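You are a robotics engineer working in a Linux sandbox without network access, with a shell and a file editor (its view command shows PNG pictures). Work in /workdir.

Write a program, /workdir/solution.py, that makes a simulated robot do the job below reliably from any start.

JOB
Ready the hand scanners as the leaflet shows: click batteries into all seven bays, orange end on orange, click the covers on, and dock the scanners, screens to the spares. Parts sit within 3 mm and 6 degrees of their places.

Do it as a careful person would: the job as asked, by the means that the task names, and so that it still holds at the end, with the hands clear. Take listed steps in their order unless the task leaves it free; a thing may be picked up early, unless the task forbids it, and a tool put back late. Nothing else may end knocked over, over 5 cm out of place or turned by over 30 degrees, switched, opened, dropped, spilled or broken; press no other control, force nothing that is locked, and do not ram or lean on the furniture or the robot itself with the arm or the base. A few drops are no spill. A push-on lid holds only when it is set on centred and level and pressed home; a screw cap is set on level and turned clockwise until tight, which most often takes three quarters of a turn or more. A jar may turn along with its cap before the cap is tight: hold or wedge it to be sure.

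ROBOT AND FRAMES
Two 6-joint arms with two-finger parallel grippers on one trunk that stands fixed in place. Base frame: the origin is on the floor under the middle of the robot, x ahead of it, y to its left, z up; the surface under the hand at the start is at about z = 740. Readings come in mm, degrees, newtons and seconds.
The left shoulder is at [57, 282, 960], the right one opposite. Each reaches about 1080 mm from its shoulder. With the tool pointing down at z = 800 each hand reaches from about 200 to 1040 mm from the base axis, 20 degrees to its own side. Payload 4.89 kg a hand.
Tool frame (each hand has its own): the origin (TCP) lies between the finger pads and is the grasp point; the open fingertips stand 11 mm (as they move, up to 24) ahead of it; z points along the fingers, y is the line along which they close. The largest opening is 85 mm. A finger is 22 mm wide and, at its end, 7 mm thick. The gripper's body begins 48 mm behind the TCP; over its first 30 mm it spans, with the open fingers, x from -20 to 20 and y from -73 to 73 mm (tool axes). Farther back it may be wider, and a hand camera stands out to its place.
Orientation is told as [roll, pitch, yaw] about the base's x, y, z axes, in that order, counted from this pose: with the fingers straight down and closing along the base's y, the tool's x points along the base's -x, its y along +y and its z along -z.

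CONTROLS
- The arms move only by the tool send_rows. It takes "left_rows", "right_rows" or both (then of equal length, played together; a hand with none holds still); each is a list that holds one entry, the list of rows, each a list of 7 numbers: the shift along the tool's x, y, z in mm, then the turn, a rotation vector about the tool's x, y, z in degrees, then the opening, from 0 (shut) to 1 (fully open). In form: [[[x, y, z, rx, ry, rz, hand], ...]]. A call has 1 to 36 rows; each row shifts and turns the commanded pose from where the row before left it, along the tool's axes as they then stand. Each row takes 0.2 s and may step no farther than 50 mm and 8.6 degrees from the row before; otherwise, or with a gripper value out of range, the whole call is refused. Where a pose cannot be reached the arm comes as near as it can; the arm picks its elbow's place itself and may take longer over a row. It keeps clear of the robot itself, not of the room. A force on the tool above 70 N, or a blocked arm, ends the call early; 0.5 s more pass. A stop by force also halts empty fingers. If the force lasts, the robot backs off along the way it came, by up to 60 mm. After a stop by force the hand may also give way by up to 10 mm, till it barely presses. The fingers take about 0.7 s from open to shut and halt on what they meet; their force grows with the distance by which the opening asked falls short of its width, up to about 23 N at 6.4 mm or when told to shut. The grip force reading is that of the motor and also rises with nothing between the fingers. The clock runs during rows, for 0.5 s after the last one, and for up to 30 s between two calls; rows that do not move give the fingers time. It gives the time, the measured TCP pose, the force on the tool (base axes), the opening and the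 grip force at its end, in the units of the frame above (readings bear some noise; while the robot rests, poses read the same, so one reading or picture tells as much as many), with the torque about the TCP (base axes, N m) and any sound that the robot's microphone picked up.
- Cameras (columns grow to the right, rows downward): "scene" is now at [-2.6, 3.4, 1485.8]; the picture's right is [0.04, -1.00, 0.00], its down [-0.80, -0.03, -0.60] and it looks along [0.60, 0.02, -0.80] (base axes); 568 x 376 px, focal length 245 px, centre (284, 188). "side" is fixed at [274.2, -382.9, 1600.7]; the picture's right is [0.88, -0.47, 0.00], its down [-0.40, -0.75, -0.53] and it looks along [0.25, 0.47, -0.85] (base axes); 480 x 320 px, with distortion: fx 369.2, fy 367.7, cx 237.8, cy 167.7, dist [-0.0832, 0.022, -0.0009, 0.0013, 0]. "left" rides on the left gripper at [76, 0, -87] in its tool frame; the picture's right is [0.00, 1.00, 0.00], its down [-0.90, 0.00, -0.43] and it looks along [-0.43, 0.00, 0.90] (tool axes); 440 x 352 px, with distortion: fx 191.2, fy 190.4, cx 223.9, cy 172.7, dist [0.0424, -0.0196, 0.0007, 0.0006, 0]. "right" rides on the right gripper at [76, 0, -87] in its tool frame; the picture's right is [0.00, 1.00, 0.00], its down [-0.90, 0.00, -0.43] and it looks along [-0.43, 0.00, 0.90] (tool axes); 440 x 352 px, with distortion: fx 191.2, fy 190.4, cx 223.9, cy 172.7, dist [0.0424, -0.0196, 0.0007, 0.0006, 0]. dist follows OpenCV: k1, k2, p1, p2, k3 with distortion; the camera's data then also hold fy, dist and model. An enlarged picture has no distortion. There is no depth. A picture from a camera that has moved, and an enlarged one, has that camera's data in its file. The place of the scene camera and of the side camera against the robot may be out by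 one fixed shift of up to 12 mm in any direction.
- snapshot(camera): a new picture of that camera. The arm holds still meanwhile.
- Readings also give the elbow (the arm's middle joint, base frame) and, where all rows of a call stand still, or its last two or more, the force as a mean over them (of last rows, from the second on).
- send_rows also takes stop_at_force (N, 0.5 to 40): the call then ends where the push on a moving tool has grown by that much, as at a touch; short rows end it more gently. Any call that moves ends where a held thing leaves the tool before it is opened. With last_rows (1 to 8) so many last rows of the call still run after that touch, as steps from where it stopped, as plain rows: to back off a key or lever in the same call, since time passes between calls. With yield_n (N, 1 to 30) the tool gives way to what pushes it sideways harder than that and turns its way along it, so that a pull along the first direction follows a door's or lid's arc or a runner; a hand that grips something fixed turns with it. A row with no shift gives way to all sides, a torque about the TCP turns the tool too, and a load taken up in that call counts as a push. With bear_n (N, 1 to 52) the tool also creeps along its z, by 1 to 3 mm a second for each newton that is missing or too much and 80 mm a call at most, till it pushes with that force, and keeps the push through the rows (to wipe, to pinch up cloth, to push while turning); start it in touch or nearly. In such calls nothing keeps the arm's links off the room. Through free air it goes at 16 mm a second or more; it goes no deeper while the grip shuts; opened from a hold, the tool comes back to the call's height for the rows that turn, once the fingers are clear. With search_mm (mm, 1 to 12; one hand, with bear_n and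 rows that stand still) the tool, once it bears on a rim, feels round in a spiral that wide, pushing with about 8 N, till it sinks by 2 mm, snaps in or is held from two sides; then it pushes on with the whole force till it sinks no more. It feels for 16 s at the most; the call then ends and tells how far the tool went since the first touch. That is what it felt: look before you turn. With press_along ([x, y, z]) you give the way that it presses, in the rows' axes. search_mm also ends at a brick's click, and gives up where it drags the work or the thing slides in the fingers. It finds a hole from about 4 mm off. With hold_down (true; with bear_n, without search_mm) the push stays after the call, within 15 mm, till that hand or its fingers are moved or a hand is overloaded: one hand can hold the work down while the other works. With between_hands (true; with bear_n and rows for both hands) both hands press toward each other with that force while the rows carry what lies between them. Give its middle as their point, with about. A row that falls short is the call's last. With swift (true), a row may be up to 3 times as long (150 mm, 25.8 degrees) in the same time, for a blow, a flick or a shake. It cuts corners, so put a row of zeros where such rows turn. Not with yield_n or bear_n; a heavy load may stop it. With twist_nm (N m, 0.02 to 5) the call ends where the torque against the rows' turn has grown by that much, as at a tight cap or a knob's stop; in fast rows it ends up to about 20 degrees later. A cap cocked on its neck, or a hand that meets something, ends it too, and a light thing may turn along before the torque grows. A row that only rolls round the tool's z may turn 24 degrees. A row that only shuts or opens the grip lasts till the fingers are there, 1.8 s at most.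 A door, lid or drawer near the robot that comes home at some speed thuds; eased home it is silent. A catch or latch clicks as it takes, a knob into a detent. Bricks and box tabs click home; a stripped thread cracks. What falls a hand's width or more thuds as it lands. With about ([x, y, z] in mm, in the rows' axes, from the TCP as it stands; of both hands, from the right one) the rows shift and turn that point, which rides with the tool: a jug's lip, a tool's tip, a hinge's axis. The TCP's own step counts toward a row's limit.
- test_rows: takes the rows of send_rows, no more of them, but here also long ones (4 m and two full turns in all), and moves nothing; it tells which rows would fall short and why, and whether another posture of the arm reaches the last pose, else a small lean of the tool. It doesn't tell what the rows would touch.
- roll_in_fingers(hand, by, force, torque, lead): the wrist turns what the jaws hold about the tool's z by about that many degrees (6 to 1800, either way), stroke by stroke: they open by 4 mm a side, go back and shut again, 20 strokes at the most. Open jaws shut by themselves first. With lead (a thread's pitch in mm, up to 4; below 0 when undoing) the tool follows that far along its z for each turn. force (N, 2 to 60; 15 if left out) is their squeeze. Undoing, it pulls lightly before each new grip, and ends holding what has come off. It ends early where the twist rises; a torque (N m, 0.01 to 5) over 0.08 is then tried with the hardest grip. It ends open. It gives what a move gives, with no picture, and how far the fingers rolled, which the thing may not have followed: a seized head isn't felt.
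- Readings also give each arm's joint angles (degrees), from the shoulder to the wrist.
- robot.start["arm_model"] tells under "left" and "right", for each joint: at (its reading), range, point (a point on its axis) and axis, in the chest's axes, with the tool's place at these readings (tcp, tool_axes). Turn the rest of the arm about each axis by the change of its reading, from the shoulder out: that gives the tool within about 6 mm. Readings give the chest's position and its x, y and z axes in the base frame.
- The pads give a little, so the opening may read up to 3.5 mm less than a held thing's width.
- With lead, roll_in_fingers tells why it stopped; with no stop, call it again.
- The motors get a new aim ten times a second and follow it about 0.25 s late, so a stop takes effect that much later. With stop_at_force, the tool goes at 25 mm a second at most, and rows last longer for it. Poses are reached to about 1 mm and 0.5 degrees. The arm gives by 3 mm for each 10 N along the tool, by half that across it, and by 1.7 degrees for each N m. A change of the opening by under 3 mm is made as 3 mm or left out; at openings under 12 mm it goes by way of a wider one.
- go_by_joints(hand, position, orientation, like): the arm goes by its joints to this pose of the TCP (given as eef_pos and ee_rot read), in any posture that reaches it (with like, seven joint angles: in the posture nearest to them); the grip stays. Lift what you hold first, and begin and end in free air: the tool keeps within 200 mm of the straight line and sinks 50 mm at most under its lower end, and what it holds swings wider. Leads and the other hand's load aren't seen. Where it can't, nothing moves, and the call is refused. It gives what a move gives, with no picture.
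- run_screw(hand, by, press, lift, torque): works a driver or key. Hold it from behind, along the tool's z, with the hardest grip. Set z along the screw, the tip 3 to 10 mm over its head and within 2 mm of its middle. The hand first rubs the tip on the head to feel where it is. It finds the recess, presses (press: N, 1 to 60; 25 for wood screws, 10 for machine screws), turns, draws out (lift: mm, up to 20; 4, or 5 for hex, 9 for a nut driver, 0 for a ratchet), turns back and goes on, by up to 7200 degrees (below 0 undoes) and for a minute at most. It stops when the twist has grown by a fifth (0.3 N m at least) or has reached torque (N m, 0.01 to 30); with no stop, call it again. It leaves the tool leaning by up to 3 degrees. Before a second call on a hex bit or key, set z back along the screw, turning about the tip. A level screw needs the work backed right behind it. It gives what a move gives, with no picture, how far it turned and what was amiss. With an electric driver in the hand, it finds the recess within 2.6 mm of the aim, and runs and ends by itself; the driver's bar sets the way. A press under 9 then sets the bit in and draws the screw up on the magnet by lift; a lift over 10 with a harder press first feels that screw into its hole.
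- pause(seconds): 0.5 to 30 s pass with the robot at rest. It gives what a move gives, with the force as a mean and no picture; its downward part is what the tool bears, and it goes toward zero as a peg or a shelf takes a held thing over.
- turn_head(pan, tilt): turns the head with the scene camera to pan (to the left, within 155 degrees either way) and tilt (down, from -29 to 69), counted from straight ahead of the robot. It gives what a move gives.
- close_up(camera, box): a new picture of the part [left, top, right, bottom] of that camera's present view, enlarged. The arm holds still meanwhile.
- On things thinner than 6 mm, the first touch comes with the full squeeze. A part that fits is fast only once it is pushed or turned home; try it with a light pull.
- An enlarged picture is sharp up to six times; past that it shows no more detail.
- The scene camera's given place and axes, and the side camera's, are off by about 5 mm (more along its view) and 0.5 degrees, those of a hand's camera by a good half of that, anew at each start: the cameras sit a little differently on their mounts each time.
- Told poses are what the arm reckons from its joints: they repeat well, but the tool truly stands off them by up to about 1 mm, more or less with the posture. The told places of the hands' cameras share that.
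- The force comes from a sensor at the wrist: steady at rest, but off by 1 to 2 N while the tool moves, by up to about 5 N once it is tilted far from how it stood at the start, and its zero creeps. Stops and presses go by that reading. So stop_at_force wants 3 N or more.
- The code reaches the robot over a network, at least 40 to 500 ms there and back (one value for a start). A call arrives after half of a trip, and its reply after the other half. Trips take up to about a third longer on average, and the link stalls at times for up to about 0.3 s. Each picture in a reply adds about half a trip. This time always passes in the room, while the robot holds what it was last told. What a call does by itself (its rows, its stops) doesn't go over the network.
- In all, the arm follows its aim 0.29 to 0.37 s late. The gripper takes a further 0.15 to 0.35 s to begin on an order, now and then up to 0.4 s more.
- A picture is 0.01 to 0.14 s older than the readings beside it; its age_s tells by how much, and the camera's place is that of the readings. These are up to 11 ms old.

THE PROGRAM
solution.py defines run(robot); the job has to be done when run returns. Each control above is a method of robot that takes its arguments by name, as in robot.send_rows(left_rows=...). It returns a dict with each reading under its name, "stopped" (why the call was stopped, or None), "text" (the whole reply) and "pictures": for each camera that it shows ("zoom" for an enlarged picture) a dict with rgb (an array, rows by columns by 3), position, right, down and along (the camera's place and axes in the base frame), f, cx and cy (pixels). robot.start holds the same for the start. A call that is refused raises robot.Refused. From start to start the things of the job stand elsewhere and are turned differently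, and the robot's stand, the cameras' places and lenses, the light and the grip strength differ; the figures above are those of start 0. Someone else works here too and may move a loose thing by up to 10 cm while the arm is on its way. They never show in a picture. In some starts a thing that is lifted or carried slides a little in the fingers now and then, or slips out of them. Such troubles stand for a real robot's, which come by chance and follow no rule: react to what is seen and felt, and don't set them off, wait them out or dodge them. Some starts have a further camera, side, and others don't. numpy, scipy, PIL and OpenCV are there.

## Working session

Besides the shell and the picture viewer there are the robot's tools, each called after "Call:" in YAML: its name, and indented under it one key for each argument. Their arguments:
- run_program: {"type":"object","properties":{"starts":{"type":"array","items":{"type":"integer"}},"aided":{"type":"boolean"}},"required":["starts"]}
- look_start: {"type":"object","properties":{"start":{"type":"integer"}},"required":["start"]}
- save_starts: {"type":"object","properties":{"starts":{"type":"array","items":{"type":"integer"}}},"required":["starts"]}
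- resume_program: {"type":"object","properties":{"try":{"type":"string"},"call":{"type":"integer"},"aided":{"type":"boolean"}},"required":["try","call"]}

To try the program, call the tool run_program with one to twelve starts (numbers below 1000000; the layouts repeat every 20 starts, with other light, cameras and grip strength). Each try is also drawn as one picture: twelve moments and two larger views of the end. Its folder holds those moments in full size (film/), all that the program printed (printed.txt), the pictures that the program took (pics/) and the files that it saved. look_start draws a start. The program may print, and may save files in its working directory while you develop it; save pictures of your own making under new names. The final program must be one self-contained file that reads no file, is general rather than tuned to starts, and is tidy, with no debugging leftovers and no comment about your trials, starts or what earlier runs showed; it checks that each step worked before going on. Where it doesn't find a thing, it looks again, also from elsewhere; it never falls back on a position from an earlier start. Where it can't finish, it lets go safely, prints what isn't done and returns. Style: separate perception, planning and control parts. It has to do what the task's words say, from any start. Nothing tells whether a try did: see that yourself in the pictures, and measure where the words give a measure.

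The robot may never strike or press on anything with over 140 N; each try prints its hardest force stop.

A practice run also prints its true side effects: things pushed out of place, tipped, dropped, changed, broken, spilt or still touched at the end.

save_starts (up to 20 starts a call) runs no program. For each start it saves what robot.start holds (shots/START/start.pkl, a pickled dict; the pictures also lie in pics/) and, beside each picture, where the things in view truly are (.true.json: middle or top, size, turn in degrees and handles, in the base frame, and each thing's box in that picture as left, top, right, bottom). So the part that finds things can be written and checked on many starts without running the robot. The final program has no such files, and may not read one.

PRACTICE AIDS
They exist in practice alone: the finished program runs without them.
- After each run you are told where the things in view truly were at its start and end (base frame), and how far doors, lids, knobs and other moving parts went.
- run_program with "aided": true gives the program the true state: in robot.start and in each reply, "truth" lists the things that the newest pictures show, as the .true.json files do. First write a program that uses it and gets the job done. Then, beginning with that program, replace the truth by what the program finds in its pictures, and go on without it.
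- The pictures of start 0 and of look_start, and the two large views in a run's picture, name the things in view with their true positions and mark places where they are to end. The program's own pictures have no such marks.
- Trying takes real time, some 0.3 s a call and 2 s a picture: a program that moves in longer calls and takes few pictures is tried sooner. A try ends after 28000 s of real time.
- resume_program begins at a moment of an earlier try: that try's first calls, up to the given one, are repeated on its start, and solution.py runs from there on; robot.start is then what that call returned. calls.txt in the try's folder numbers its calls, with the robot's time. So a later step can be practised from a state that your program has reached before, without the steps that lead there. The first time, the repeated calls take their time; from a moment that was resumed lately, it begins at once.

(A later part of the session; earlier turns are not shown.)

```bash
cd /workdir; cut -c1-330 runs/006_start0/printed.txt | sed -e 's/right t//' -e 's/ err \[[^]]*\]//' | grep -v -E '^(down|shut|lift)  '
```

```text
calib [-0.02 -1.6  -5.52  0.43  0.29  0.06  0.22  0.16 -0.19 -0.59  0.02 -0.25
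 -0.06 -0.08  0.24 -0.21  0.15  0.09 -0.03 -0.09 -0.07  0.38] [np.float64(0.19), np.float64(0.18), np.float64(0.2), np.float64(0.14)]
mount [ 79.87   1.28 -91.36 -19.92 -19.44  88.31]
    cradle [639.15, 104.76, 739.81] [0.0, 0.0, -94.59] 
    pick [646.16, -236.97, 739.84] [-0.0, 0.0, -63.62] (1.0, 58)
   new keys {'right_mean force': [0.48, 0.02, 0.56], 'left_mean force': [-0.5, -0.24, -0.31]}
    held by pick [-0.07, -0.36, 28.76] [179.9, 0.0, -89.98] 
    held seen [-0.35, -0.09, 29.29] [179.91, -0.22, -89.88] (1.0, 57)
    held seen [-0.31, -0.08, 31.08] [179.88, -0.25, -89.9] (0.9649122807017544, 55)
    host [639.39, 104.98, 739.63] [-0.0, 0.01, -94.7] (0.9540229885057471, 83)
     settled 0 [-0.21, -0.25, 0.1, 0.16, -0.29, -0.29]
  touch  39.8 [593.2, 11.9, 787.9] [-0.3, -0.4, -4.3] F [0.5, 0.8, 0.9] T [0.04, 0.1, -0.02] w 36.0 22.5 ["stopped in row 5 (right hand): the force on the tool changed by as much as was asked; the commanded pose now lies on the row's line, as far along as the tool got"]
   new keys {'stopped in row 5 (right hand)': "the force on the tool changed by as much as was asked; the commanded pose now lies on the row's line, as far along as the tool got"}
       part in seat [0.78, 0.32, 1.21, 0.29, -0.06, 0.3]
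  bear  42.1 [593.2, 11.8, 787.8] [-0.2, -0.4, -4.3] F [-0.7, 2.1, 6.6] T [0.08, 0.11, -0.05] w 36.0 23.2 []
       part in seat [0.83, 0.32, 1.11, 0.29, 0.04, 0.3]
  bear  45.5 [593.1, 12.3, 786.7] [-0.2, -0.4, -4.2] F [-4.7, -0.3, 22.1] T [-0.03, 0.22, -0.01] w 36.0 22.8 ['heard: snap']
   new keys {'heard': 'snap'}
       part in seat [0.34, 0.18, 0.01, 0.29, 0.04, 0.4]
  rest  47.1 [593.1, 12.3, 786.7] [-0.2, -0.5, -4.2] F [-4.9, -0.3, 21.7] T [-0.03, 0.2, 0.0] w 36.0 22.9 []
       part in seat [0.34, 0.24, 0.01, 0.39, 0.04, 0.4]
    held seen [-0.29, -0.09, 31.03] [179.77, -0.31, -89.83] (0.9824561403508771, 56)
    in seat [0.35, 0.21, 0.06] [0.28, 0.1, 0.33] 
open  49.9 [593.0, 12.3, 786.7] [-0.2, -0.5, -4.2] F [0.4, 0.3, 0.4] T [-0.02, 0.05, -0.01] w 48.0 0.1 []
    in seat [0.62, 0.03, 0.29] [0.29, -0.04, 0.39] (1.0, 58)
    pick [378.76, -87.58, 739.86] [-0.0, 0.0, 168.93] (1.0, 58)
    held by pick [-0.39, 0.19, 28.04] [-179.9, 0.1, -90.03] 
    held seen [-0.5, -0.14, 28.56] [-179.8, -0.03, -90.0] (1.0, 57)
    held seen [-0.44, -0.09, 28.44] [-179.66, -0.14, -90.08] (1.0, 57)
    host [639.22, 104.81, 739.93] [-0.0, 0.0, -94.65] (1.0, 87)
     settled 2 [-0.03, -0.29, -0.63, 0.16, 0.06, -0.13]
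  touch  76.3 [598.7, 76.2, 787.1] [-0.3, 0.4, -4.6] F [-0.4, 0.2, -1.1] T [-0.01, 0.04, -0.01] w 36.0 22.5 ["stopped in row 5 (right hand): the force on the tool changed by as much as was asked; the commanded pose now lies on the row's line, as far along as the tool got"]
       part in seat [0.04, 0.37, 2.73, -0.06, -0.16, 0.13]
  bear  78.7 [599.2, 76.2, 784.9] [-0.2, 0.5, -4.5] F [-4.9, -1.1, 6.4] T [-0.06, 0.14, 0.02] w 36.0 23.1 []
       part in seat [-0.05, 0.82, 0.53, -0.16, -0.06, 0.23]
  bear  81.8 [598.6, 75.9, 783.7] [-0.2, 0.4, -4.6] F [-9.1, -4.5, 21.6] T [-0.06, 0.13, -0.01] w 36.0 22.4 ['heard: snap']
       part in seat [0.3, 0.3, -0.67, -0.06, -0.06, 0.13]
  rest  83.5 [598.6, 75.9, 783.7] [-0.2, 0.4, -4.6] F [-9.3, -4.3, 21.4] T [-0.1, 0.1, 0.0] w 36.0 22.9 []
       part in seat [0.3, 0.3, -0.67, -0.06, -0.06, 0.13]
    held seen [-0.43, -0.07, 28.28] [-179.48, -0.49, -90.06] (0.9824561403508771, 56)
    in seat [0.28, 0.3, -0.51] [0.12, 0.29, 0.11] 
open  86.3 [598.5, 75.8, 783.7] [-0.2, 0.4, -4.6] F [-0.1, 0.2, 0.4] T [-0.02, -0.02, -0.01] w 48.0 0.0 []
    in seat [0.14, 0.31, 0.04] [0.13, -0.01, 0.13] (1.0, 58)
    pick [560.41, -158.52, 739.93] [-0.0, 0.0, 37.83] (1.0, 50)
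    held by pick [-0.15, 0.16, 28.47] [180.0, -0.0, 89.77] 
    held seen [-0.66, -0.15, 28.86] [179.47, -0.12, 89.96] (1.0, 50)
    held seen [-0.86, -0.15, 29.09] [179.42, -0.11, 89.92] (1.0, 50)
    host [640.21, 104.73, 739.69] [0.0, -0.0, -94.62] (1.0, 13)
     settled 5 [-22.11, 88.23, -44.77, 1.57, -0.66, -40.59]
  touch  114.3 [574.0, 51.8, 827.0] [-1.2, 0.3, -144.1] F [0.5, 0.1, -1.0] T [0.01, 0.06, 0.01] w 36.0 23.3 []
       part in seat [89.98, -24.56, 42.22, -0.73, 1.16, 40.61]
  search  133.8 [573.3, 55.5, 797.7] [-1.8, 0.5, -144.1] F [-1.9, 1.5, 5.8] T [0.0, -0.09, -0.05] w 36.0 23.1 ['the right tool went since the first touch: [-0.4, 3.6, -0.1]']
   new keys {'the ool went since the first touch': [-0.4, 3.6, -0.1], 'right hand out of reach, approached as far as the arm can': 'row 11 (row 11: joint 6 at its end (1 is at the shoulder); short by 0.0 mm and 0.0 degrees)'}
       part in seat [86.05, -25.68, 12.93, -0.75, 1.8, 40.61]
  bear  136.9 [573.2, 56.2, 796.6] [-1.4, 0.7, -143.8] F [-2.4, -0.1, 20.1] T [0.01, 0.02, -0.09] w 36.0 21.8 []
       part in seat [85.45, -25.62, 11.82, -0.43, 1.49, 40.91]
  rest  138.5 [573.3, 56.4, 796.6] [-1.4, 0.8, -143.8] F [-2.1, 0.2, 20.0] T [0.06, 0.0, -0.07] w 36.0 22.7 []
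       part in seat [85.21, -25.5, 11.82, -0.33, 1.53, 40.91]
    held seen [-0.78, 0.01, 28.5] [179.45, 1.14, 90.22] (1.0, 50)
    in seat [85.31, -25.33, 12.41] [0.24, 0.26, 40.61] 
open  141.3 [573.2, 56.4, 795.9] [-1.5, 0.8, -143.8] F [0.0, 0.1, -0.2] T [0.0, -0.01, 0.0] w 48.0 0.1 []
    in seat [1.28, 2.29, -1.81] [2.23, 2.42, -1.49] (0.6363636363636364, 14)
    pick [425.0, -210.0, 740.0] [0.0, 0.0, -178.0] (0.0, 0)
    held by pick [1.22, 0.65, 28.4] [179.9, 0.2, -89.7] 
    held seen [1.32, -0.12, 28.77] [179.97, 0.04, -89.37] (1.0, 55)
    held seen [1.22, -0.06, 31.24] [-179.09, -0.25, -89.78] (1.0, 56)
    host [447.55, 124.01, 739.67] [-0.0, 0.0, -88.53] (0.7346938775510204, 36)
     settled 0 [0.06, 0.27, -0.21, 0.16, -0.12, -0.11]
  touch  169.7 [444.4, 124.5, 790.1] [-0.4, 0.8, 1.8] F [0.3, 0.1, 0.5] T [-0.04, 0.05, 0.01] w 36.0 22.9 ["stopped in row 5 (right hand): the force on the tool changed by as much as was asked; the commanded pose now lies on the row's line, as far along as the tool got"]
       part in seat [-0.28, 0.21, 0.71, 0.12, -0.16, 0.11]
  bear  172.1 [444.5, 124.6, 789.9] [-0.4, 0.8, 1.8] F [-1.1, -1.2, 7.1] T [-0.07, 0.07, 0.01] w 36.0 22.9 []
       part in seat [-0.38, 0.32, 0.51, 0.12, -0.16, 0.11]
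  bear  175.3 [444.9, 124.4, 788.7] [-0.4, 0.8, 1.8] F [-3.7, -4.1, 20.7] T [-0.16, 0.2, -0.01] w 36.0 22.8 ['heard: snap']
       part in seat [-0.17, 0.71, -0.69, 0.12, -0.16, 0.11]
  rest  176.9 [444.9, 124.4, 788.7] [-0.4, 0.8, 1.8] F [-3.5, -3.9, 20.6] T [-0.15, 0.19, -0.01] w 36.0 22.9 []
       part in seat [-0.17, 0.71, -0.69, 0.12, -0.16, 0.11]
    held seen [1.03, -0.04, 31.28] [-178.8, -0.55, -89.83] (0.8392857142857143, 47)
    in seat [-0.18, 0.89, -0.74] [0.4, 0.14, 0.17] 
open  179.9 [445.0, 124.4, 788.7] [-0.3, 0.8, 1.8] F [0.1, 0.3, 0.5] T [-0.04, 0.02, 0.01] w 48.0 0.1 []
    in seat [-0.71, 0.51, -0.16] [-0.36, 0.34, 0.04] (1.0, 58)
    pick [395.27, 7.76, 739.69] [0.0, 0.0, 143.83] (1.0, 48)
    held by pick [-0.28, 0.18, 26.21] [179.8, -0.0, 89.87] 
    held seen [0.17, -0.08, 26.47] [179.33, 0.25, 89.87] (0.9473684210526315, 36)
    held seen [0.46, -0.05, 26.17] [179.73, 0.0, 89.84] (0.8157894736842105, 31)
    host [449.0, 124.69, 739.8] [-0.0, 0.0, -88.49] (1.0, 12)
     settled 0 [0.18, -0.2, -0.53, 0.1, 0.03, -0.16]
  touch  204.3 [443.7, 124.9, 789.1] [-0.1, 0.3, -178.5] F [0.4, 0.6, 0.4] T [-0.09, 0.03, 0.0] w 44.4 22.5 ["stopped in row 7 (right hand): the force on the tool changed by as much as was asked; the commanded pose now lies on the row's line, as far along as the tool got"]
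   new keys {'stopped in row 7 (right hand)': "the force on the tool changed by as much as was asked; the commanded pose now lies on the row's line, as far along as the tool got"}
       part in seat [-0.44, 0.3, 1.13, 0.03, 0.1, 0.16]
  bear  206.7 [444.0, 124.9, 789.0] [-0.2, 0.3, -178.5] F [-0.4, 1.7, 6.6] T [-0.11, 0.07, -0.01] w 44.4 23.3 []
       part in seat [-0.48, 0.6, 1.03, 0.03, 0.2, 0.16]
  bear  209.9 [443.9, 124.6, 787.8] [0.0, 0.3, -178.5] F [-4.3, -4.9, 22.6] T [-0.17, 0.15, -0.01] w 44.4 22.9 ['heard: snap']
       part in seat [-0.09, 0.49, -0.17, 0.03, -0.0, 0.16]
  rest  211.5 [444.0, 124.6, 787.8] [0.0, 0.4, -178.5] F [-4.0, -4.7, 22.4] T [-0.17, 0.15, -0.01] w 44.4 23.2 []
       part in seat [-0.09, 0.64, -0.17, 0.13, -0.0, 0.16]
    held seen [4.26, 1.13, 21.09] [-176.96, -0.77, 90.8] (0.7380952380952381, 31)
    in seat [1.09, 4.4, 4.94] [3.45, 0.77, -0.8] 
open  214.2 [444.1, 124.6, 787.8] [0.0, 0.3, -178.5] F [0.3, 0.1, -0.1] T [0.0, 0.04, -0.01] w 56.9 0.0 []
    in seat [3.23, 1.4, 2.48] [-0.61, -0.06, -0.14] (0.7083333333333334, 34)
calib [-4.6  -0.62 -1.35 -0.31  1.31 -0.41 -0.48  1.11  0.14  1.43  0.2  -1.
  0.32 -0.58  0.03 -0.13 -0.09  0.76  0.39  0.47  0.22 -0.63] [np.float64(0.3), np.float64(0.62), np.float64(0.58), np.float64(0.81)]
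mount [ 77.23  -4.5  -87.75 -21.09 -19.21  87.52]
    cradle [640.3, 105.15, 739.95] [0.0, 0.0, -93.16] 
    pick [445.54, 123.52, 739.5] [-0.0, 0.0, -86.29] (0.5555555555555556, 25)
down left t 243.4 [467.3, 125.7, 816.0] [-6.3, 4.9, 5.1] F [3.6, 2.5, 0.9] T [-0.32, 0.39, 0.14] w 59.2 0.1 ['stops so far: 2, the hardest at 74 N', 'stopped in row 8 (right hand): the force on the tool passed its limit at 74 N (the readings are from after the stop) (hand on the othe
   new keys {"left joints allow a turn about the tool's z of": [190.0, -150.0], 'left hand out of reach, approached as far as the arm can': 'row 7 (row 7: the arm would meet the other arm; short by 5.0 mm and 0.0 degrees)', 'stopped in row 8 (right hand)': 'the force on the tool passed its limit at 74 N (the readings are from af
shut left t 245.8 [468.7, 126.2, 817.7] [-4.7, 2.7, 4.8] F [-0.1, -1.1, -0.7] T [0.16, 0.0, 0.0] w 0.0 14.0 ['stops so far: 2, the hardest at 74 N']
    held by pick [19.59, 5.76, 79.01] [-177.39, -4.75, -88.9] 
lift left t 247.6 [455.0, 127.7, 815.8] [-1.7, 1.4, 4.7] F [25.3, 14.6, 12.3] T [-1.89, 2.62, 0.72] w 0.0 13.7 ['stops so far: 2, the hardest at 74 N']
    held seen [20.93, 3.04, 78.99] [-178.34, -5.64, -90.66] (0.3448275862068966, 10)
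weigh left t 249.7 [450.1, 129.9, 845.3] [0.8, 2.5, 5.3] F [-0.1, 0.1, -0.5] T [0.02, -0.05, 0.02] w 0.0 14.4 ['stops so far: 3, the hardest at 74 N', 'stopped in row 4 (right hand): the force on the tool passed its limit at 70 N (the readings are from after the stop) (hand on the oth
   new keys {'stopped in row 4 (right hand)': 'the force on the tool passed its limit at 70 N (the readings are from after the stop) (hand on the other arm); the commanded pose is now the measured one'}
offer left t 254.9 [499.3, -0.5, 870.9] [1.2, -55.4, -91.1] F [-1.8, -1.3, 0.0] T [0.09, -0.17, 0.17] w 0.0 13.8 ['stops so far: 3, the hardest at 74 N']
    held seen [19.59, 5.76, 79.01] [-177.39, -4.75, -88.9] (0.0, 0)
[[ 0.    1.    0.    0.  ]
 [-0.34  0.   -0.94 65.  ]
 [-0.94  0.    0.34 11.  ]
 [ 0.    0.    0.    1.  ]] 0.9999999999999998
near  256.7 [392.8, 25.3, 826.4] [7.8, 6.7, -140.5] F [-0.4, 1.0, 0.1] T [-0.15, -0.06, -0.03] w 75.6 0.2 ['stops so far: 3, the hardest at 74 N']
take  258.4 [392.8, 25.3, 826.4] [7.8, 6.7, -140.5] F [-0.5, 1.1, 0.1] T [-0.17, -0.07, -0.03] w 75.6 0.2 ['stops so far: 3, the hardest at 74 N']
 left t 261.6 [499.3, -0.5, 870.9] [1.2, -55.4, -91.0] F [-1.7, -1.3, -0.1] T [0.08, -0.17, 0.16] w 0.0 13.9 ['stops so far: 3, the hardest at 74 N']
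open left t 264.5 [499.0, -1.5, 869.8] [1.7, -55.2, -91.4] F [-1.5, -4.5, -2.1] T [0.16, -0.29, 0.37] w 71.5 0.0 ['stops so far: 3, the hardest at 74 N']
    scanner moved [-1.24, -1.8, -0.36] [-1.88, 0.9, -0.34] (0.2222222222222222, 12)
[[-6.0000e-02  0.0000e+00 -1.0000e+00  6.9781e+02]
 [-1.0000e+00 -0.0000e+00  6.0000e-02  1.0198e+02]
 [ 0.0000e+00  1.0000e+00  0.0000e+00  8.3095e+02]
 [ 0.0000e+00  0.0000e+00  0.0000e+00  1.0000e+00]]
hover  272.2 [392.9, 25.9, 826.6] [7.6, 6.6, -140.5] F [0.4, 1.4, 0.0] T [-0.2, 0.08, -0.05] w 0.0 17.7 ['stops so far: 3, the hardest at 74 N']
    dock [640.3, 105.15, 739.95] [0.0, 0.0, -93.16] (0.0, 0)
touch  274.7 [392.9, 25.9, 826.6] [7.6, 6.6, -140.5] F [0.3, 1.3, 0.1] T [-0.19, 0.06, -0.05] w 0.0 17.4 ['stops so far: 3, the hardest at 74 N']
[-37.18 358.72 206.72   9.89  48.39 -88.56]
bear  275.9 [392.9, 25.9, 826.6] [7.6, 6.6, -140.5] F [0.2, 1.3, 0.1] T [-0.19, 0.04, -0.06] w 0.0 16.8 ['stops so far: 3, the hardest at 74 N']
[-166.09  -21.29 -161.17  -27.34   94.69   23.83]
bear  277.1 [392.9, 25.9, 826.6] [7.6, 6.6, -140.5] F [0.3, 1.5, 0.0] T [-0.21, 0.06, -0.06] w 0.0 17.1 ['stops so far: 3, the hardest at 74 N']
[-166.09  -21.29 -161.17  -27.34   94.69   23.83]
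bear  278.3 [392.9, 25.9, 826.6] [7.6, 6.6, -140.5] F [0.2, 1.3, -0.1] T [-0.19, 0.04, -0.05] w 0.0 18.1 ['stops so far: 3, the hardest at 74 N']
[-166.09  -21.29 -161.17  -27.34   94.69   23.83]
open  281.0 [392.9, 25.9, 826.6] [7.6, 6.6, -140.5] F [0.2, 1.3, -0.1] T [-0.19, 0.04, -0.05] w 68.8 0.2 ['stops so far: 3, the hardest at 74 N']
```

```bash
cd /workdir && ls -la . src runs && cat src/a_head.py src/b_percept.py
```

```text
.:
total 100
drwxr-xr-x  8 agent agent  4096 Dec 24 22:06 .
drwxr-xr-x 22 root  root   4096 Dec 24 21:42 ..
-rw-r--r--  1 agent agent  7332 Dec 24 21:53 ba0.py
-rw-r--r--  1 agent agent  1074 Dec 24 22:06 k1.py
-rw-r--r--  1 agent agent  1133 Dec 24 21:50 lay.py
-rw-r--r--  1 agent agent  2687 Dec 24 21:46 lib0.py
-rw-r--r--  1 agent agent  1561 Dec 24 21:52 m1.py
-rw-r--r--  1 agent agent   704 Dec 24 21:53 m2.py
-rw-r--r--  1 agent agent  1386 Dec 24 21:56 m3.py
-rw-r--r--  1 agent agent   620 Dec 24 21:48 mont.py
drwxr-xr-x  2 agent agent  4096 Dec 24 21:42 pics
drwxr-xr-x  7 agent agent  4096 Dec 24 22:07 runs
drwxr-xr-x 22 agent agent  4096 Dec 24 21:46 shots
-rw-r--r--  1 agent agent 24920 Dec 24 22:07 solution.py
drwxr-xr-x  2 agent agent  4096 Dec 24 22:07 src
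drwxr-xr-x  3 agent agent  4096 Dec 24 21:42 start0
drwxr-xr-x  2 agent agent  4096 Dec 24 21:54 tmp
-rw-r--r--  1 agent agent  2083 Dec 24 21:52 vis0.py

runs:
total 28
drwxr-xr-x 7 agent agent 4096 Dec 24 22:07 .
drwxr-xr-x 8 agent agent 4096 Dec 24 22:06 ..
drwxr-xr-x 4 agent agent 4096 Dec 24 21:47 002_start0
drwxr-xr-x 4 agent agent 4096 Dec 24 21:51 003_start0
drwxr-xr-x 4 agent agent 4096 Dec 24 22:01 004_start0
drwxr-xr-x 4 agent agent 4096 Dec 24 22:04 005_start0
drwxr-xr-x 4 agent agent 4096 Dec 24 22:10 006_start0

src:
total 52
drwxr-xr-x 2 agent agent  4096 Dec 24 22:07 .
drwxr-xr-x 8 agent agent  4096 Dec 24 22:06 ..
-rw-r--r-- 1 agent agent  2294 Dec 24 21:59 a_head.py
-rw-r--r-- 1 agent agent 11962 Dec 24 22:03 b_percept.py
-rw-r--r-- 1 agent agent  3080 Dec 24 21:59 e1.py
-rw-r--r-- 1 agent agent  1710 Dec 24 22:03 e2.py
-rw-r--r-- 1 agent agent  6218 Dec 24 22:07 e3.py
-rw-r--r-- 1 agent agent  2235 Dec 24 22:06 k_kin.py
-rw-r--r-- 1 agent agent  4446 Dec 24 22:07 x_hand.py
"""Ready the hand scanners: batteries into all seven bays, covers on, scanners docked.

Lengths are in mm, angles in degrees, forces in N. A pose is a 4 x 4 matrix, in the base frame
unless its name says otherwise. A part's frame has its origin in the middle of its underside,
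x across the part, y toward its orange end (the cradle's: toward the docks) and z up.
"""
import math
from collections import namedtuple

import cv2
import numpy as np
from scipy.optimize import least_squares
from scipy.spatial.transform import Rotation

SIDES = ("left", "right")


# ======================================================================================
# Geometry
# ======================================================================================

def shift(x=0.0, y=0.0, z=0.0):
    pose = np.eye(4)
    pose[:3, 3] = x, y, z
    return pose


def turn(x=0.0, y=0.0, z=0.0):
    """The pose turned by the rotation vector (x, y, z)."""
    pose = np.eye(4)
    pose[:3, :3] = Rotation.from_rotvec(np.radians([x, y, z])).as_matrix()
    return pose


def nudge(six):
    return shift(*six[:3]) @ turn(*six[3:])


def difference(a, b):
    """Shift and rotation vector that lead from pose a to pose b, in a's axes."""
    step = inverse(a) @ b
    return np.r_[step[:3, 3], np.degrees(Rotation.from_matrix(step[:3, :3]).as_rotvec())]


def inverse(pose):
    back = np.eye(4)
    back[:3, :3] = pose[:3, :3].T
    back[:3, 3] = -pose[:3, :3].T @ pose[:3, 3]
    return back


def carry(pose, points):
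    return np.asarray(points, float) @ pose[:3, :3].T + pose[:3, 3]


def lying(x, y, z, yaw):
    return shift(x, y, z) @ turn(z=yaw)


def yaw_of(pose):
    """The turn about the vertical of a level part or of a tool that points down."""
    return math.degrees(math.atan2(-pose[0, 1], pose[1, 1]))


def wrap(angle):
    return (angle + 180.0) % 360.0 - 180.0


def apart(a, b):
    """Horizontal distance between two poses."""
    return float(np.linalg.norm(a[:2, 3] - b[:2, 3]))


def at_height(pose, z):
    return shift(z=z - pose[2, 3]) @ pose


FINGERS_DOWN = np.diag([-1.0, 1.0, -1.0, 1.0])


def fingertip_lead(opening):
    """How far the fingertips stand ahead of the TCP: the fingers swing on 57.5 mm links."""
    return math.sqrt(57.5 ** 2 - (opening / 2 - 5.6) ** 2) - 33.1


# ======================================================================================
# Perception: models of the parts
# ======================================================================================

# Colour measures (weights of red, green and blue) that rise across an edge.
LIGHT = np.array([0.35, 0.5, 0.15])
RED = np.array([1.0, 0.0, 0.0])
GREEN = np.array([0.0, 1.0, 0.0])
WARM = np.array([0.6, 0.0, -0.8])
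YELLOW = np.array([0.6, 0.5, -0.6])

SPARE_BAYS = [shift(x, -38.2, 16.0) for x in (-96, -32, 32, 96)]
DOCKS = [shift(x, 46.6, 16.0) for x in (-90, 0, 90)]
DOCK_DEPTH = 28.0
SCANNER_BAY = shift(0, -5.0, 18.5)
COVER_SEAT = shift(0, -5.0, 22.0)


def edge(a, b, colour, count, trim=1.5, face=(0, 0, 1)):
    """Points on the edge a-b as rows (point, tangent, side, colour).

    The colour measure is higher on the left of the edge, seen from outside its face.
    """
    a, b = np.array(a, float), np.array(b, float)
    length = np.linalg.norm(b - a)
    tangent = (b - a) / length
    along = np.linspace(trim, length - trim, count) if count > 1 else [length / 2]
    return [np.r_[a + tangent * s, tangent, np.cross(face, tangent), colour] for s in along]


def outline(x0, x1, y0, y1, z, colour, count, trim=1.5):
    """The near, right, far and left edge of a level rectangle that is richer in the colour."""
    corners = [(x0, y0, z), (x1, y0, z), (x1, y1, z), (x0, y1, z)]
    return [edge(corners[k], corners[(k + 1) % 4], colour, count, trim) for k in range(4)]


def bay_edges(bay, eye, rim, depth):
    """The printed floor of an empty bay, as far as its rim lets the eye see it."""
    x, y, floor = bay[:3, 3]

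    def border(middle, half, sign, seen_from):
        lip = middle + sign * (half + rim)
        hidden_to = lip + (lip - seen_from) * depth / (eye[2] - floor - depth)
        if sign * (hidden_to - middle) < half:
            return lip, floor + depth
        return middle + sign * half, floor

    (right, z1), (left, z2) = border(x, 18, 1, eye[0]), border(x, 18, -1, eye[0])
    (far, z3), (near, z4) = border(y, 28, 1, eye[1]), border(y, 28, -1, eye[1])
    rows = edge((right, y - 24, z1), (right, y + 12, z1), LIGHT, 8)
    rows += edge((left, y + 12, z2), (left, y - 24, z2), LIGHT, 8)
    rows += edge((x + 16, far, z3), (x - 16, far, z3), RED, 7)
    rows += edge((x - 16, near, z4), (x + 16, near, z4), LIGHT, 7)
    rows += edge((x - 15, y + 14.5, floor), (x + 15, y + 14.5, floor), WARM, 8)
    for pad in (x - 9, x, x + 9):
        sides = outline(pad - 2.6, pad + 2.6, y + 21.1, y + 27.0, floor + 0.1, GREEN, 1)
        rows += sides[0] + sides[1] + sides[3]
    return rows


def dock_edges(dock):
    x, y, floor = dock[:3, 3]
    top = floor + DOCK_DEPTH
    sides = outline(x - 34.8, x + 34.8, y - 17.8, y + 17.8, top, LIGHT, 6, 4)
    del sides[2]
    sides += outline(x - 30.6, x + 30.6, y - 13.6, y + 13.6, top, -LIGHT, 6, 4)
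    return sum(sides, [])


def cradle_edges(eye, bays=SPARE_BAYS, docks=()):
    rows = [row for bay in bays for row in bay_edges(bay, eye, 0.6, 3.0)]
    return rows + [row for dock in docks for row in dock_edges(dock)]


def scanner_edges(eye, bay=False):
    """The yellow bands on a scanner's back and, if asked, its empty bay."""
    z = 22.0
    rows = edge((26, -39.6, z), (-26, -39.6, z), YELLOW, 10)
    rows += edge((-26, 29.2, z), (26, 29.2, z), YELLOW, 10)
    rows += edge((26, 53.9, z), (-26, 53.9, z), YELLOW, 10)
    if eye[0] < 27:
        rows += edge((28, -71, z), (28, -41, z), YELLOW, 7) + edge((28, 31, z), (28, 52, z), YELLOW, 5)
    if eye[0] > -27:
        rows += edge((-28, -41, z), (-28, -71, z), YELLOW, 7) + edge((-28, 52, z), (-28, 31, z), YELLOW, 5)
    return rows + (bay_edges(SCANNER_BAY, eye, 1.1, 3.5) if bay else [])


def battery_edges(eye):
    z = 13.0
    rows = sum(outline(-15.1, 15.1, -25.1, 11.1, z + 0.1, RED, 8, 2), [])
    rows += edge((-17, 15, z), (17, 15, z), WARM, 10)
    if eye[1] < 26:
        rows += edge((17, 28, z), (-17, 28, z), WARM, 8)
    if eye[0] < 17:
        rows += edge((18, 16, z), (18, 28, z), WARM, 4)
    if eye[0] > -17:
        rows += edge((-18, 28, z), (-18, 16, z), WARM, 4)
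    return rows


def cover_edges(eye):
    """The outline of a cover's top: darker than the ground, lighter than its own walls."""
    walls = (eye[1] < -32, eye[0] > 22, eye[1] > 32, eye[0] < -22)
    dark = outline(-22, 22, -32, 32, 12.0, -LIGHT, 12, 2)
    light = outline(-22, 22, -32, 32, 12.0, LIGHT, 12, 2)
    return sum((b if seen else a for a, b, seen in zip(dark, light, walls)), [])


# ======================================================================================
# Perception: pictures
# ======================================================================================

Marks = namedtuple("Marks", "points pixels normals tried")
Fit = namedtuple("Fit", "pose support count")


def gripper_boxes(opening):
    """Boxes (low corner, high corner) in the tool frame that hold the gripper's parts."""
    half, tip = opening / 2, fingertip_lead(opening)
    boxes = [((-38, -40, -150), (38, 40, -72)), ((-21, -45, -80), (21, 45, -56))]
    for (x, y0, y1, z0, z1) in ((12.5, half - 1, half + 12, tip - 40, tip + 1.5),
                                (21, half - 3, half + 33, tip - 62, tip - 37),
                                (21, 5, 75, -95, tip - 58)):
        boxes += [((-x, y0, z0), (x, y1, z1)), ((-x, -y1, z0), (x, -y0, z1))]
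    return boxes


def told_pose(picture):
    u, _, vt = np.linalg.svd(np.column_stack([picture[k] for k in ("right", "down", "along")]))
    pose = shift(*picture["position"])
    pose[:3, :3] = u @ vt
    return pose


class View:
    """One picture with its camera, and the boxes (pose, low, high) that block its sight."""

    def __init__(self, picture, pose=None, blockers=()):
        self.image = picture["rgb"].astype(np.float32)
        self.pose = told_pose(picture) if pose is None else pose
        self.focal = np.array([picture["f"], picture.get("fy", picture["f"])])
        self.centre = np.array([picture["cx"], picture["cy"]]) - 0.5
        self.distortion = picture.get("dist")
        self.blockers = list(blockers)

    def project(self, points, camera=None):
        local = carry(inverse(self.pose if camera is None else camera), points)
        flat = np.clip(local[..., :2] / np.maximum(local[..., 2:], 1.0), -1.9, 1.9)
        if self.distortion is not None:
            k1, k2, p1, p2, k3 = self.distortion
            x, y = flat[..., 0], flat[..., 1]
            r2 = x * x + y * y
            gain = 1 + r2 * (k1 + r2 * (k2 + r2 * k3))
            flat = np.stack([x * gain + 2 * p1 * x * y + p2 * (r2 + 2 * x * x),
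                             y * gain + 2 * p2 * x * y + p1 * (r2 + 2 * y * y)], -1)
        return flat * self.focal + self.centre

    def sample(self, pixels):
        pixels = pixels.astype(np.float32)
        return cv2.remap(self.image, pixels[..., 0], pixels[..., 1], cv2.INTER_CUBIC,
                         borderMode=cv2.BORDER_REPLICATE)

    def sees(self, points, margin=3.0):
        height, width = self.image.shape[:2]
        pixels = self.project(points)
        seen = np.all((pixels > margin) & (pixels < np.array([width, height]) - 1 - margin), -1)
        for pose, low, high in self.blockers:
            back = inverse(pose)
            eye = carry(back, self.pose[:3, 3])
            rays = carry(back, points) - eye + 1e-9
            a, b = (np.array(low) - eye) / rays, (np.array(high) - eye) / rays
            enter, leave = np.minimum(a, b).max(-1), np.maximum(a, b).min(-1)
            seen &= ~((enter < leave) & (enter < 1) & (leave > 0))
        return seen

    def marks(self, model, pose, reach):
        """Seek the model's edges within reach (mm) of where the pose puts them."""
        rows = np.array(model(carry(inverse(pose), self.pose[:3, 3])))
        rows = rows[self.sees(carry(pose, rows[:, :3]))]
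        if not len(rows):
            return Marks(np.zeros((0, 3)), np.zeros((0, 2)), np.zeros((0, 2)), 0)
        points = rows[:, :3]
        pixels = self.project(carry(pose, points))
        along = self.project(carry(pose, points + 0.5 * rows[:, 3:6])) - pixels
        aside = self.project(carry(pose, points + 0.5 * rows[:, 6:9])) - pixels
        normals = along[:, ::-1] * [-1, 1] / np.linalg.norm(along, axis=1, keepdims=True)
        normals *= np.where((normals * aside).sum(1, keepdims=True) < 0, -1, 1)
        span = max(2.0, reach * 2 * np.median(np.linalg.norm(along, axis=1)))
        offsets = np.arange(-span, span + 0.01, 0.25)
        line = pixels[:, None] + normals[:, None] * offsets[:, None]
        colours = sum(self.sample(line + along[:, None] * k) for k in (-2, -1, 0, 1, 2)) / 5
        measure = (colours * rows[:, None, 9:]).sum(2).astype(np.float32)
        slope = 4 * np.gradient(cv2.GaussianBlur(measure, (13, 1), 2.0), axis=1)
        best = slope[:, 1:-1].argmax(1) + 1
        before, peak, after = (slope[np.arange(len(best)), best + k] for k in (-1, 0, 1))
        fine = np.clip(0.5 * (before - after) / np.minimum(before - 2 * peak + after, -1e-6), -1, 1)
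        found = (peak > 2.0) & (peak >= before) & (peak >= after)
        pixels = pixels + normals * (offsets[best] + 0.25 * fine)[:, None]
        return Marks(points[found], pixels[found], normals[found], len(rows))

    def misses(self, marks, pose, camera=None):
        """How many pixels each mark lies off the model's edge."""
        return ((self.project(carry(pose, marks.points), camera) - marks.pixels) * marks.normals).sum(1)

    def fit(self, model, guess, spread, reaches=(4, 2, 1, 0.7)):
        """The pose near the guess that lays the model's edges on those in the picture.

        spread tells how far each of the guess's three shifts and three turns may be out.
        """
        prior = np.diag(1 / np.square(spread))
        six = np.zeros(6)
        for reach in reaches:
            marks = self.marks(model, guess @ nudge(six), reach)
            if len(marks.points) < 8:
                return Fit(guess, 0.0, 0)
            pose = guess @ nudge(six)
            base = self.misses(marks, pose)
            slopes = np.stack([self.misses(marks, guess @ nudge(six + 0.01 * axis)) - base
                               for axis in np.eye(6)], 1) / 0.01
            step = np.zeros(6)
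            for scale in (1.0, 0.6, 0.35, 0.2, 0.2):
                misses = base + slopes @ step
                weighted = slopes.T * (4 / (1 + (misses / max(0.3, 1.5 * scale * reach)) ** 2))
                step -= np.linalg.solve(weighted @ slopes + prior, weighted @ misses + prior @ (six + step))
            six += step
        pose = guess @ nudge(six)
        count = int((np.abs(self.misses(marks, pose)) < 0.8).sum())
        return Fit(pose, count / marks.tried, count)


def calibrate(views, cradle):
    """The mount error of a hand's camera and the cradle's pose, from views of the empty cradle.

    Each view may also be a little out by itself, as the told poses of the arm are.
    """
    def unpack(x):
        cameras = [shift(*own) @ view.pose @ nudge(x[:6]) for view, own in zip(views, x[10:].reshape(-1, 3))]
        return cameras, cradle @ lying(*x[6:10])

    def misfit(x):
        cameras, pose = unpack(x)
        misses = [view.misses(seen, pose, camera) for view, seen, camera in zip(views, marks, cameras)]
        return np.concatenate([m / np.sqrt(np.sqrt(1 + (m / 0.3) ** 2)) for m in misses] + [0.5 * x / spread])

    spread = np.r_[3, 3, 5, 0.5, 0.5, 0.5, 30, 30, 0.6, 5, np.full(3 * len(views), 0.35)]
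    marks = [view.marks(cradle_edges, view.fit(cradle_edges, cradle, (8, 8, 6, 1, 1, 2), (6, 4, 2, 1, 0.7)).pose, 0.7) for view in views]
    x = least_squares(misfit, np.zeros(len(spread)), method="lm").x
    print('calib', np.round(x, 2), [np.round(np.median(np.abs(v.misses(m, unpack(x)[1], c))), 2) for v, m, c in zip(views, marks, unpack(x)[0])])
    return nudge(x[:6]), unpack(x)[1]
```

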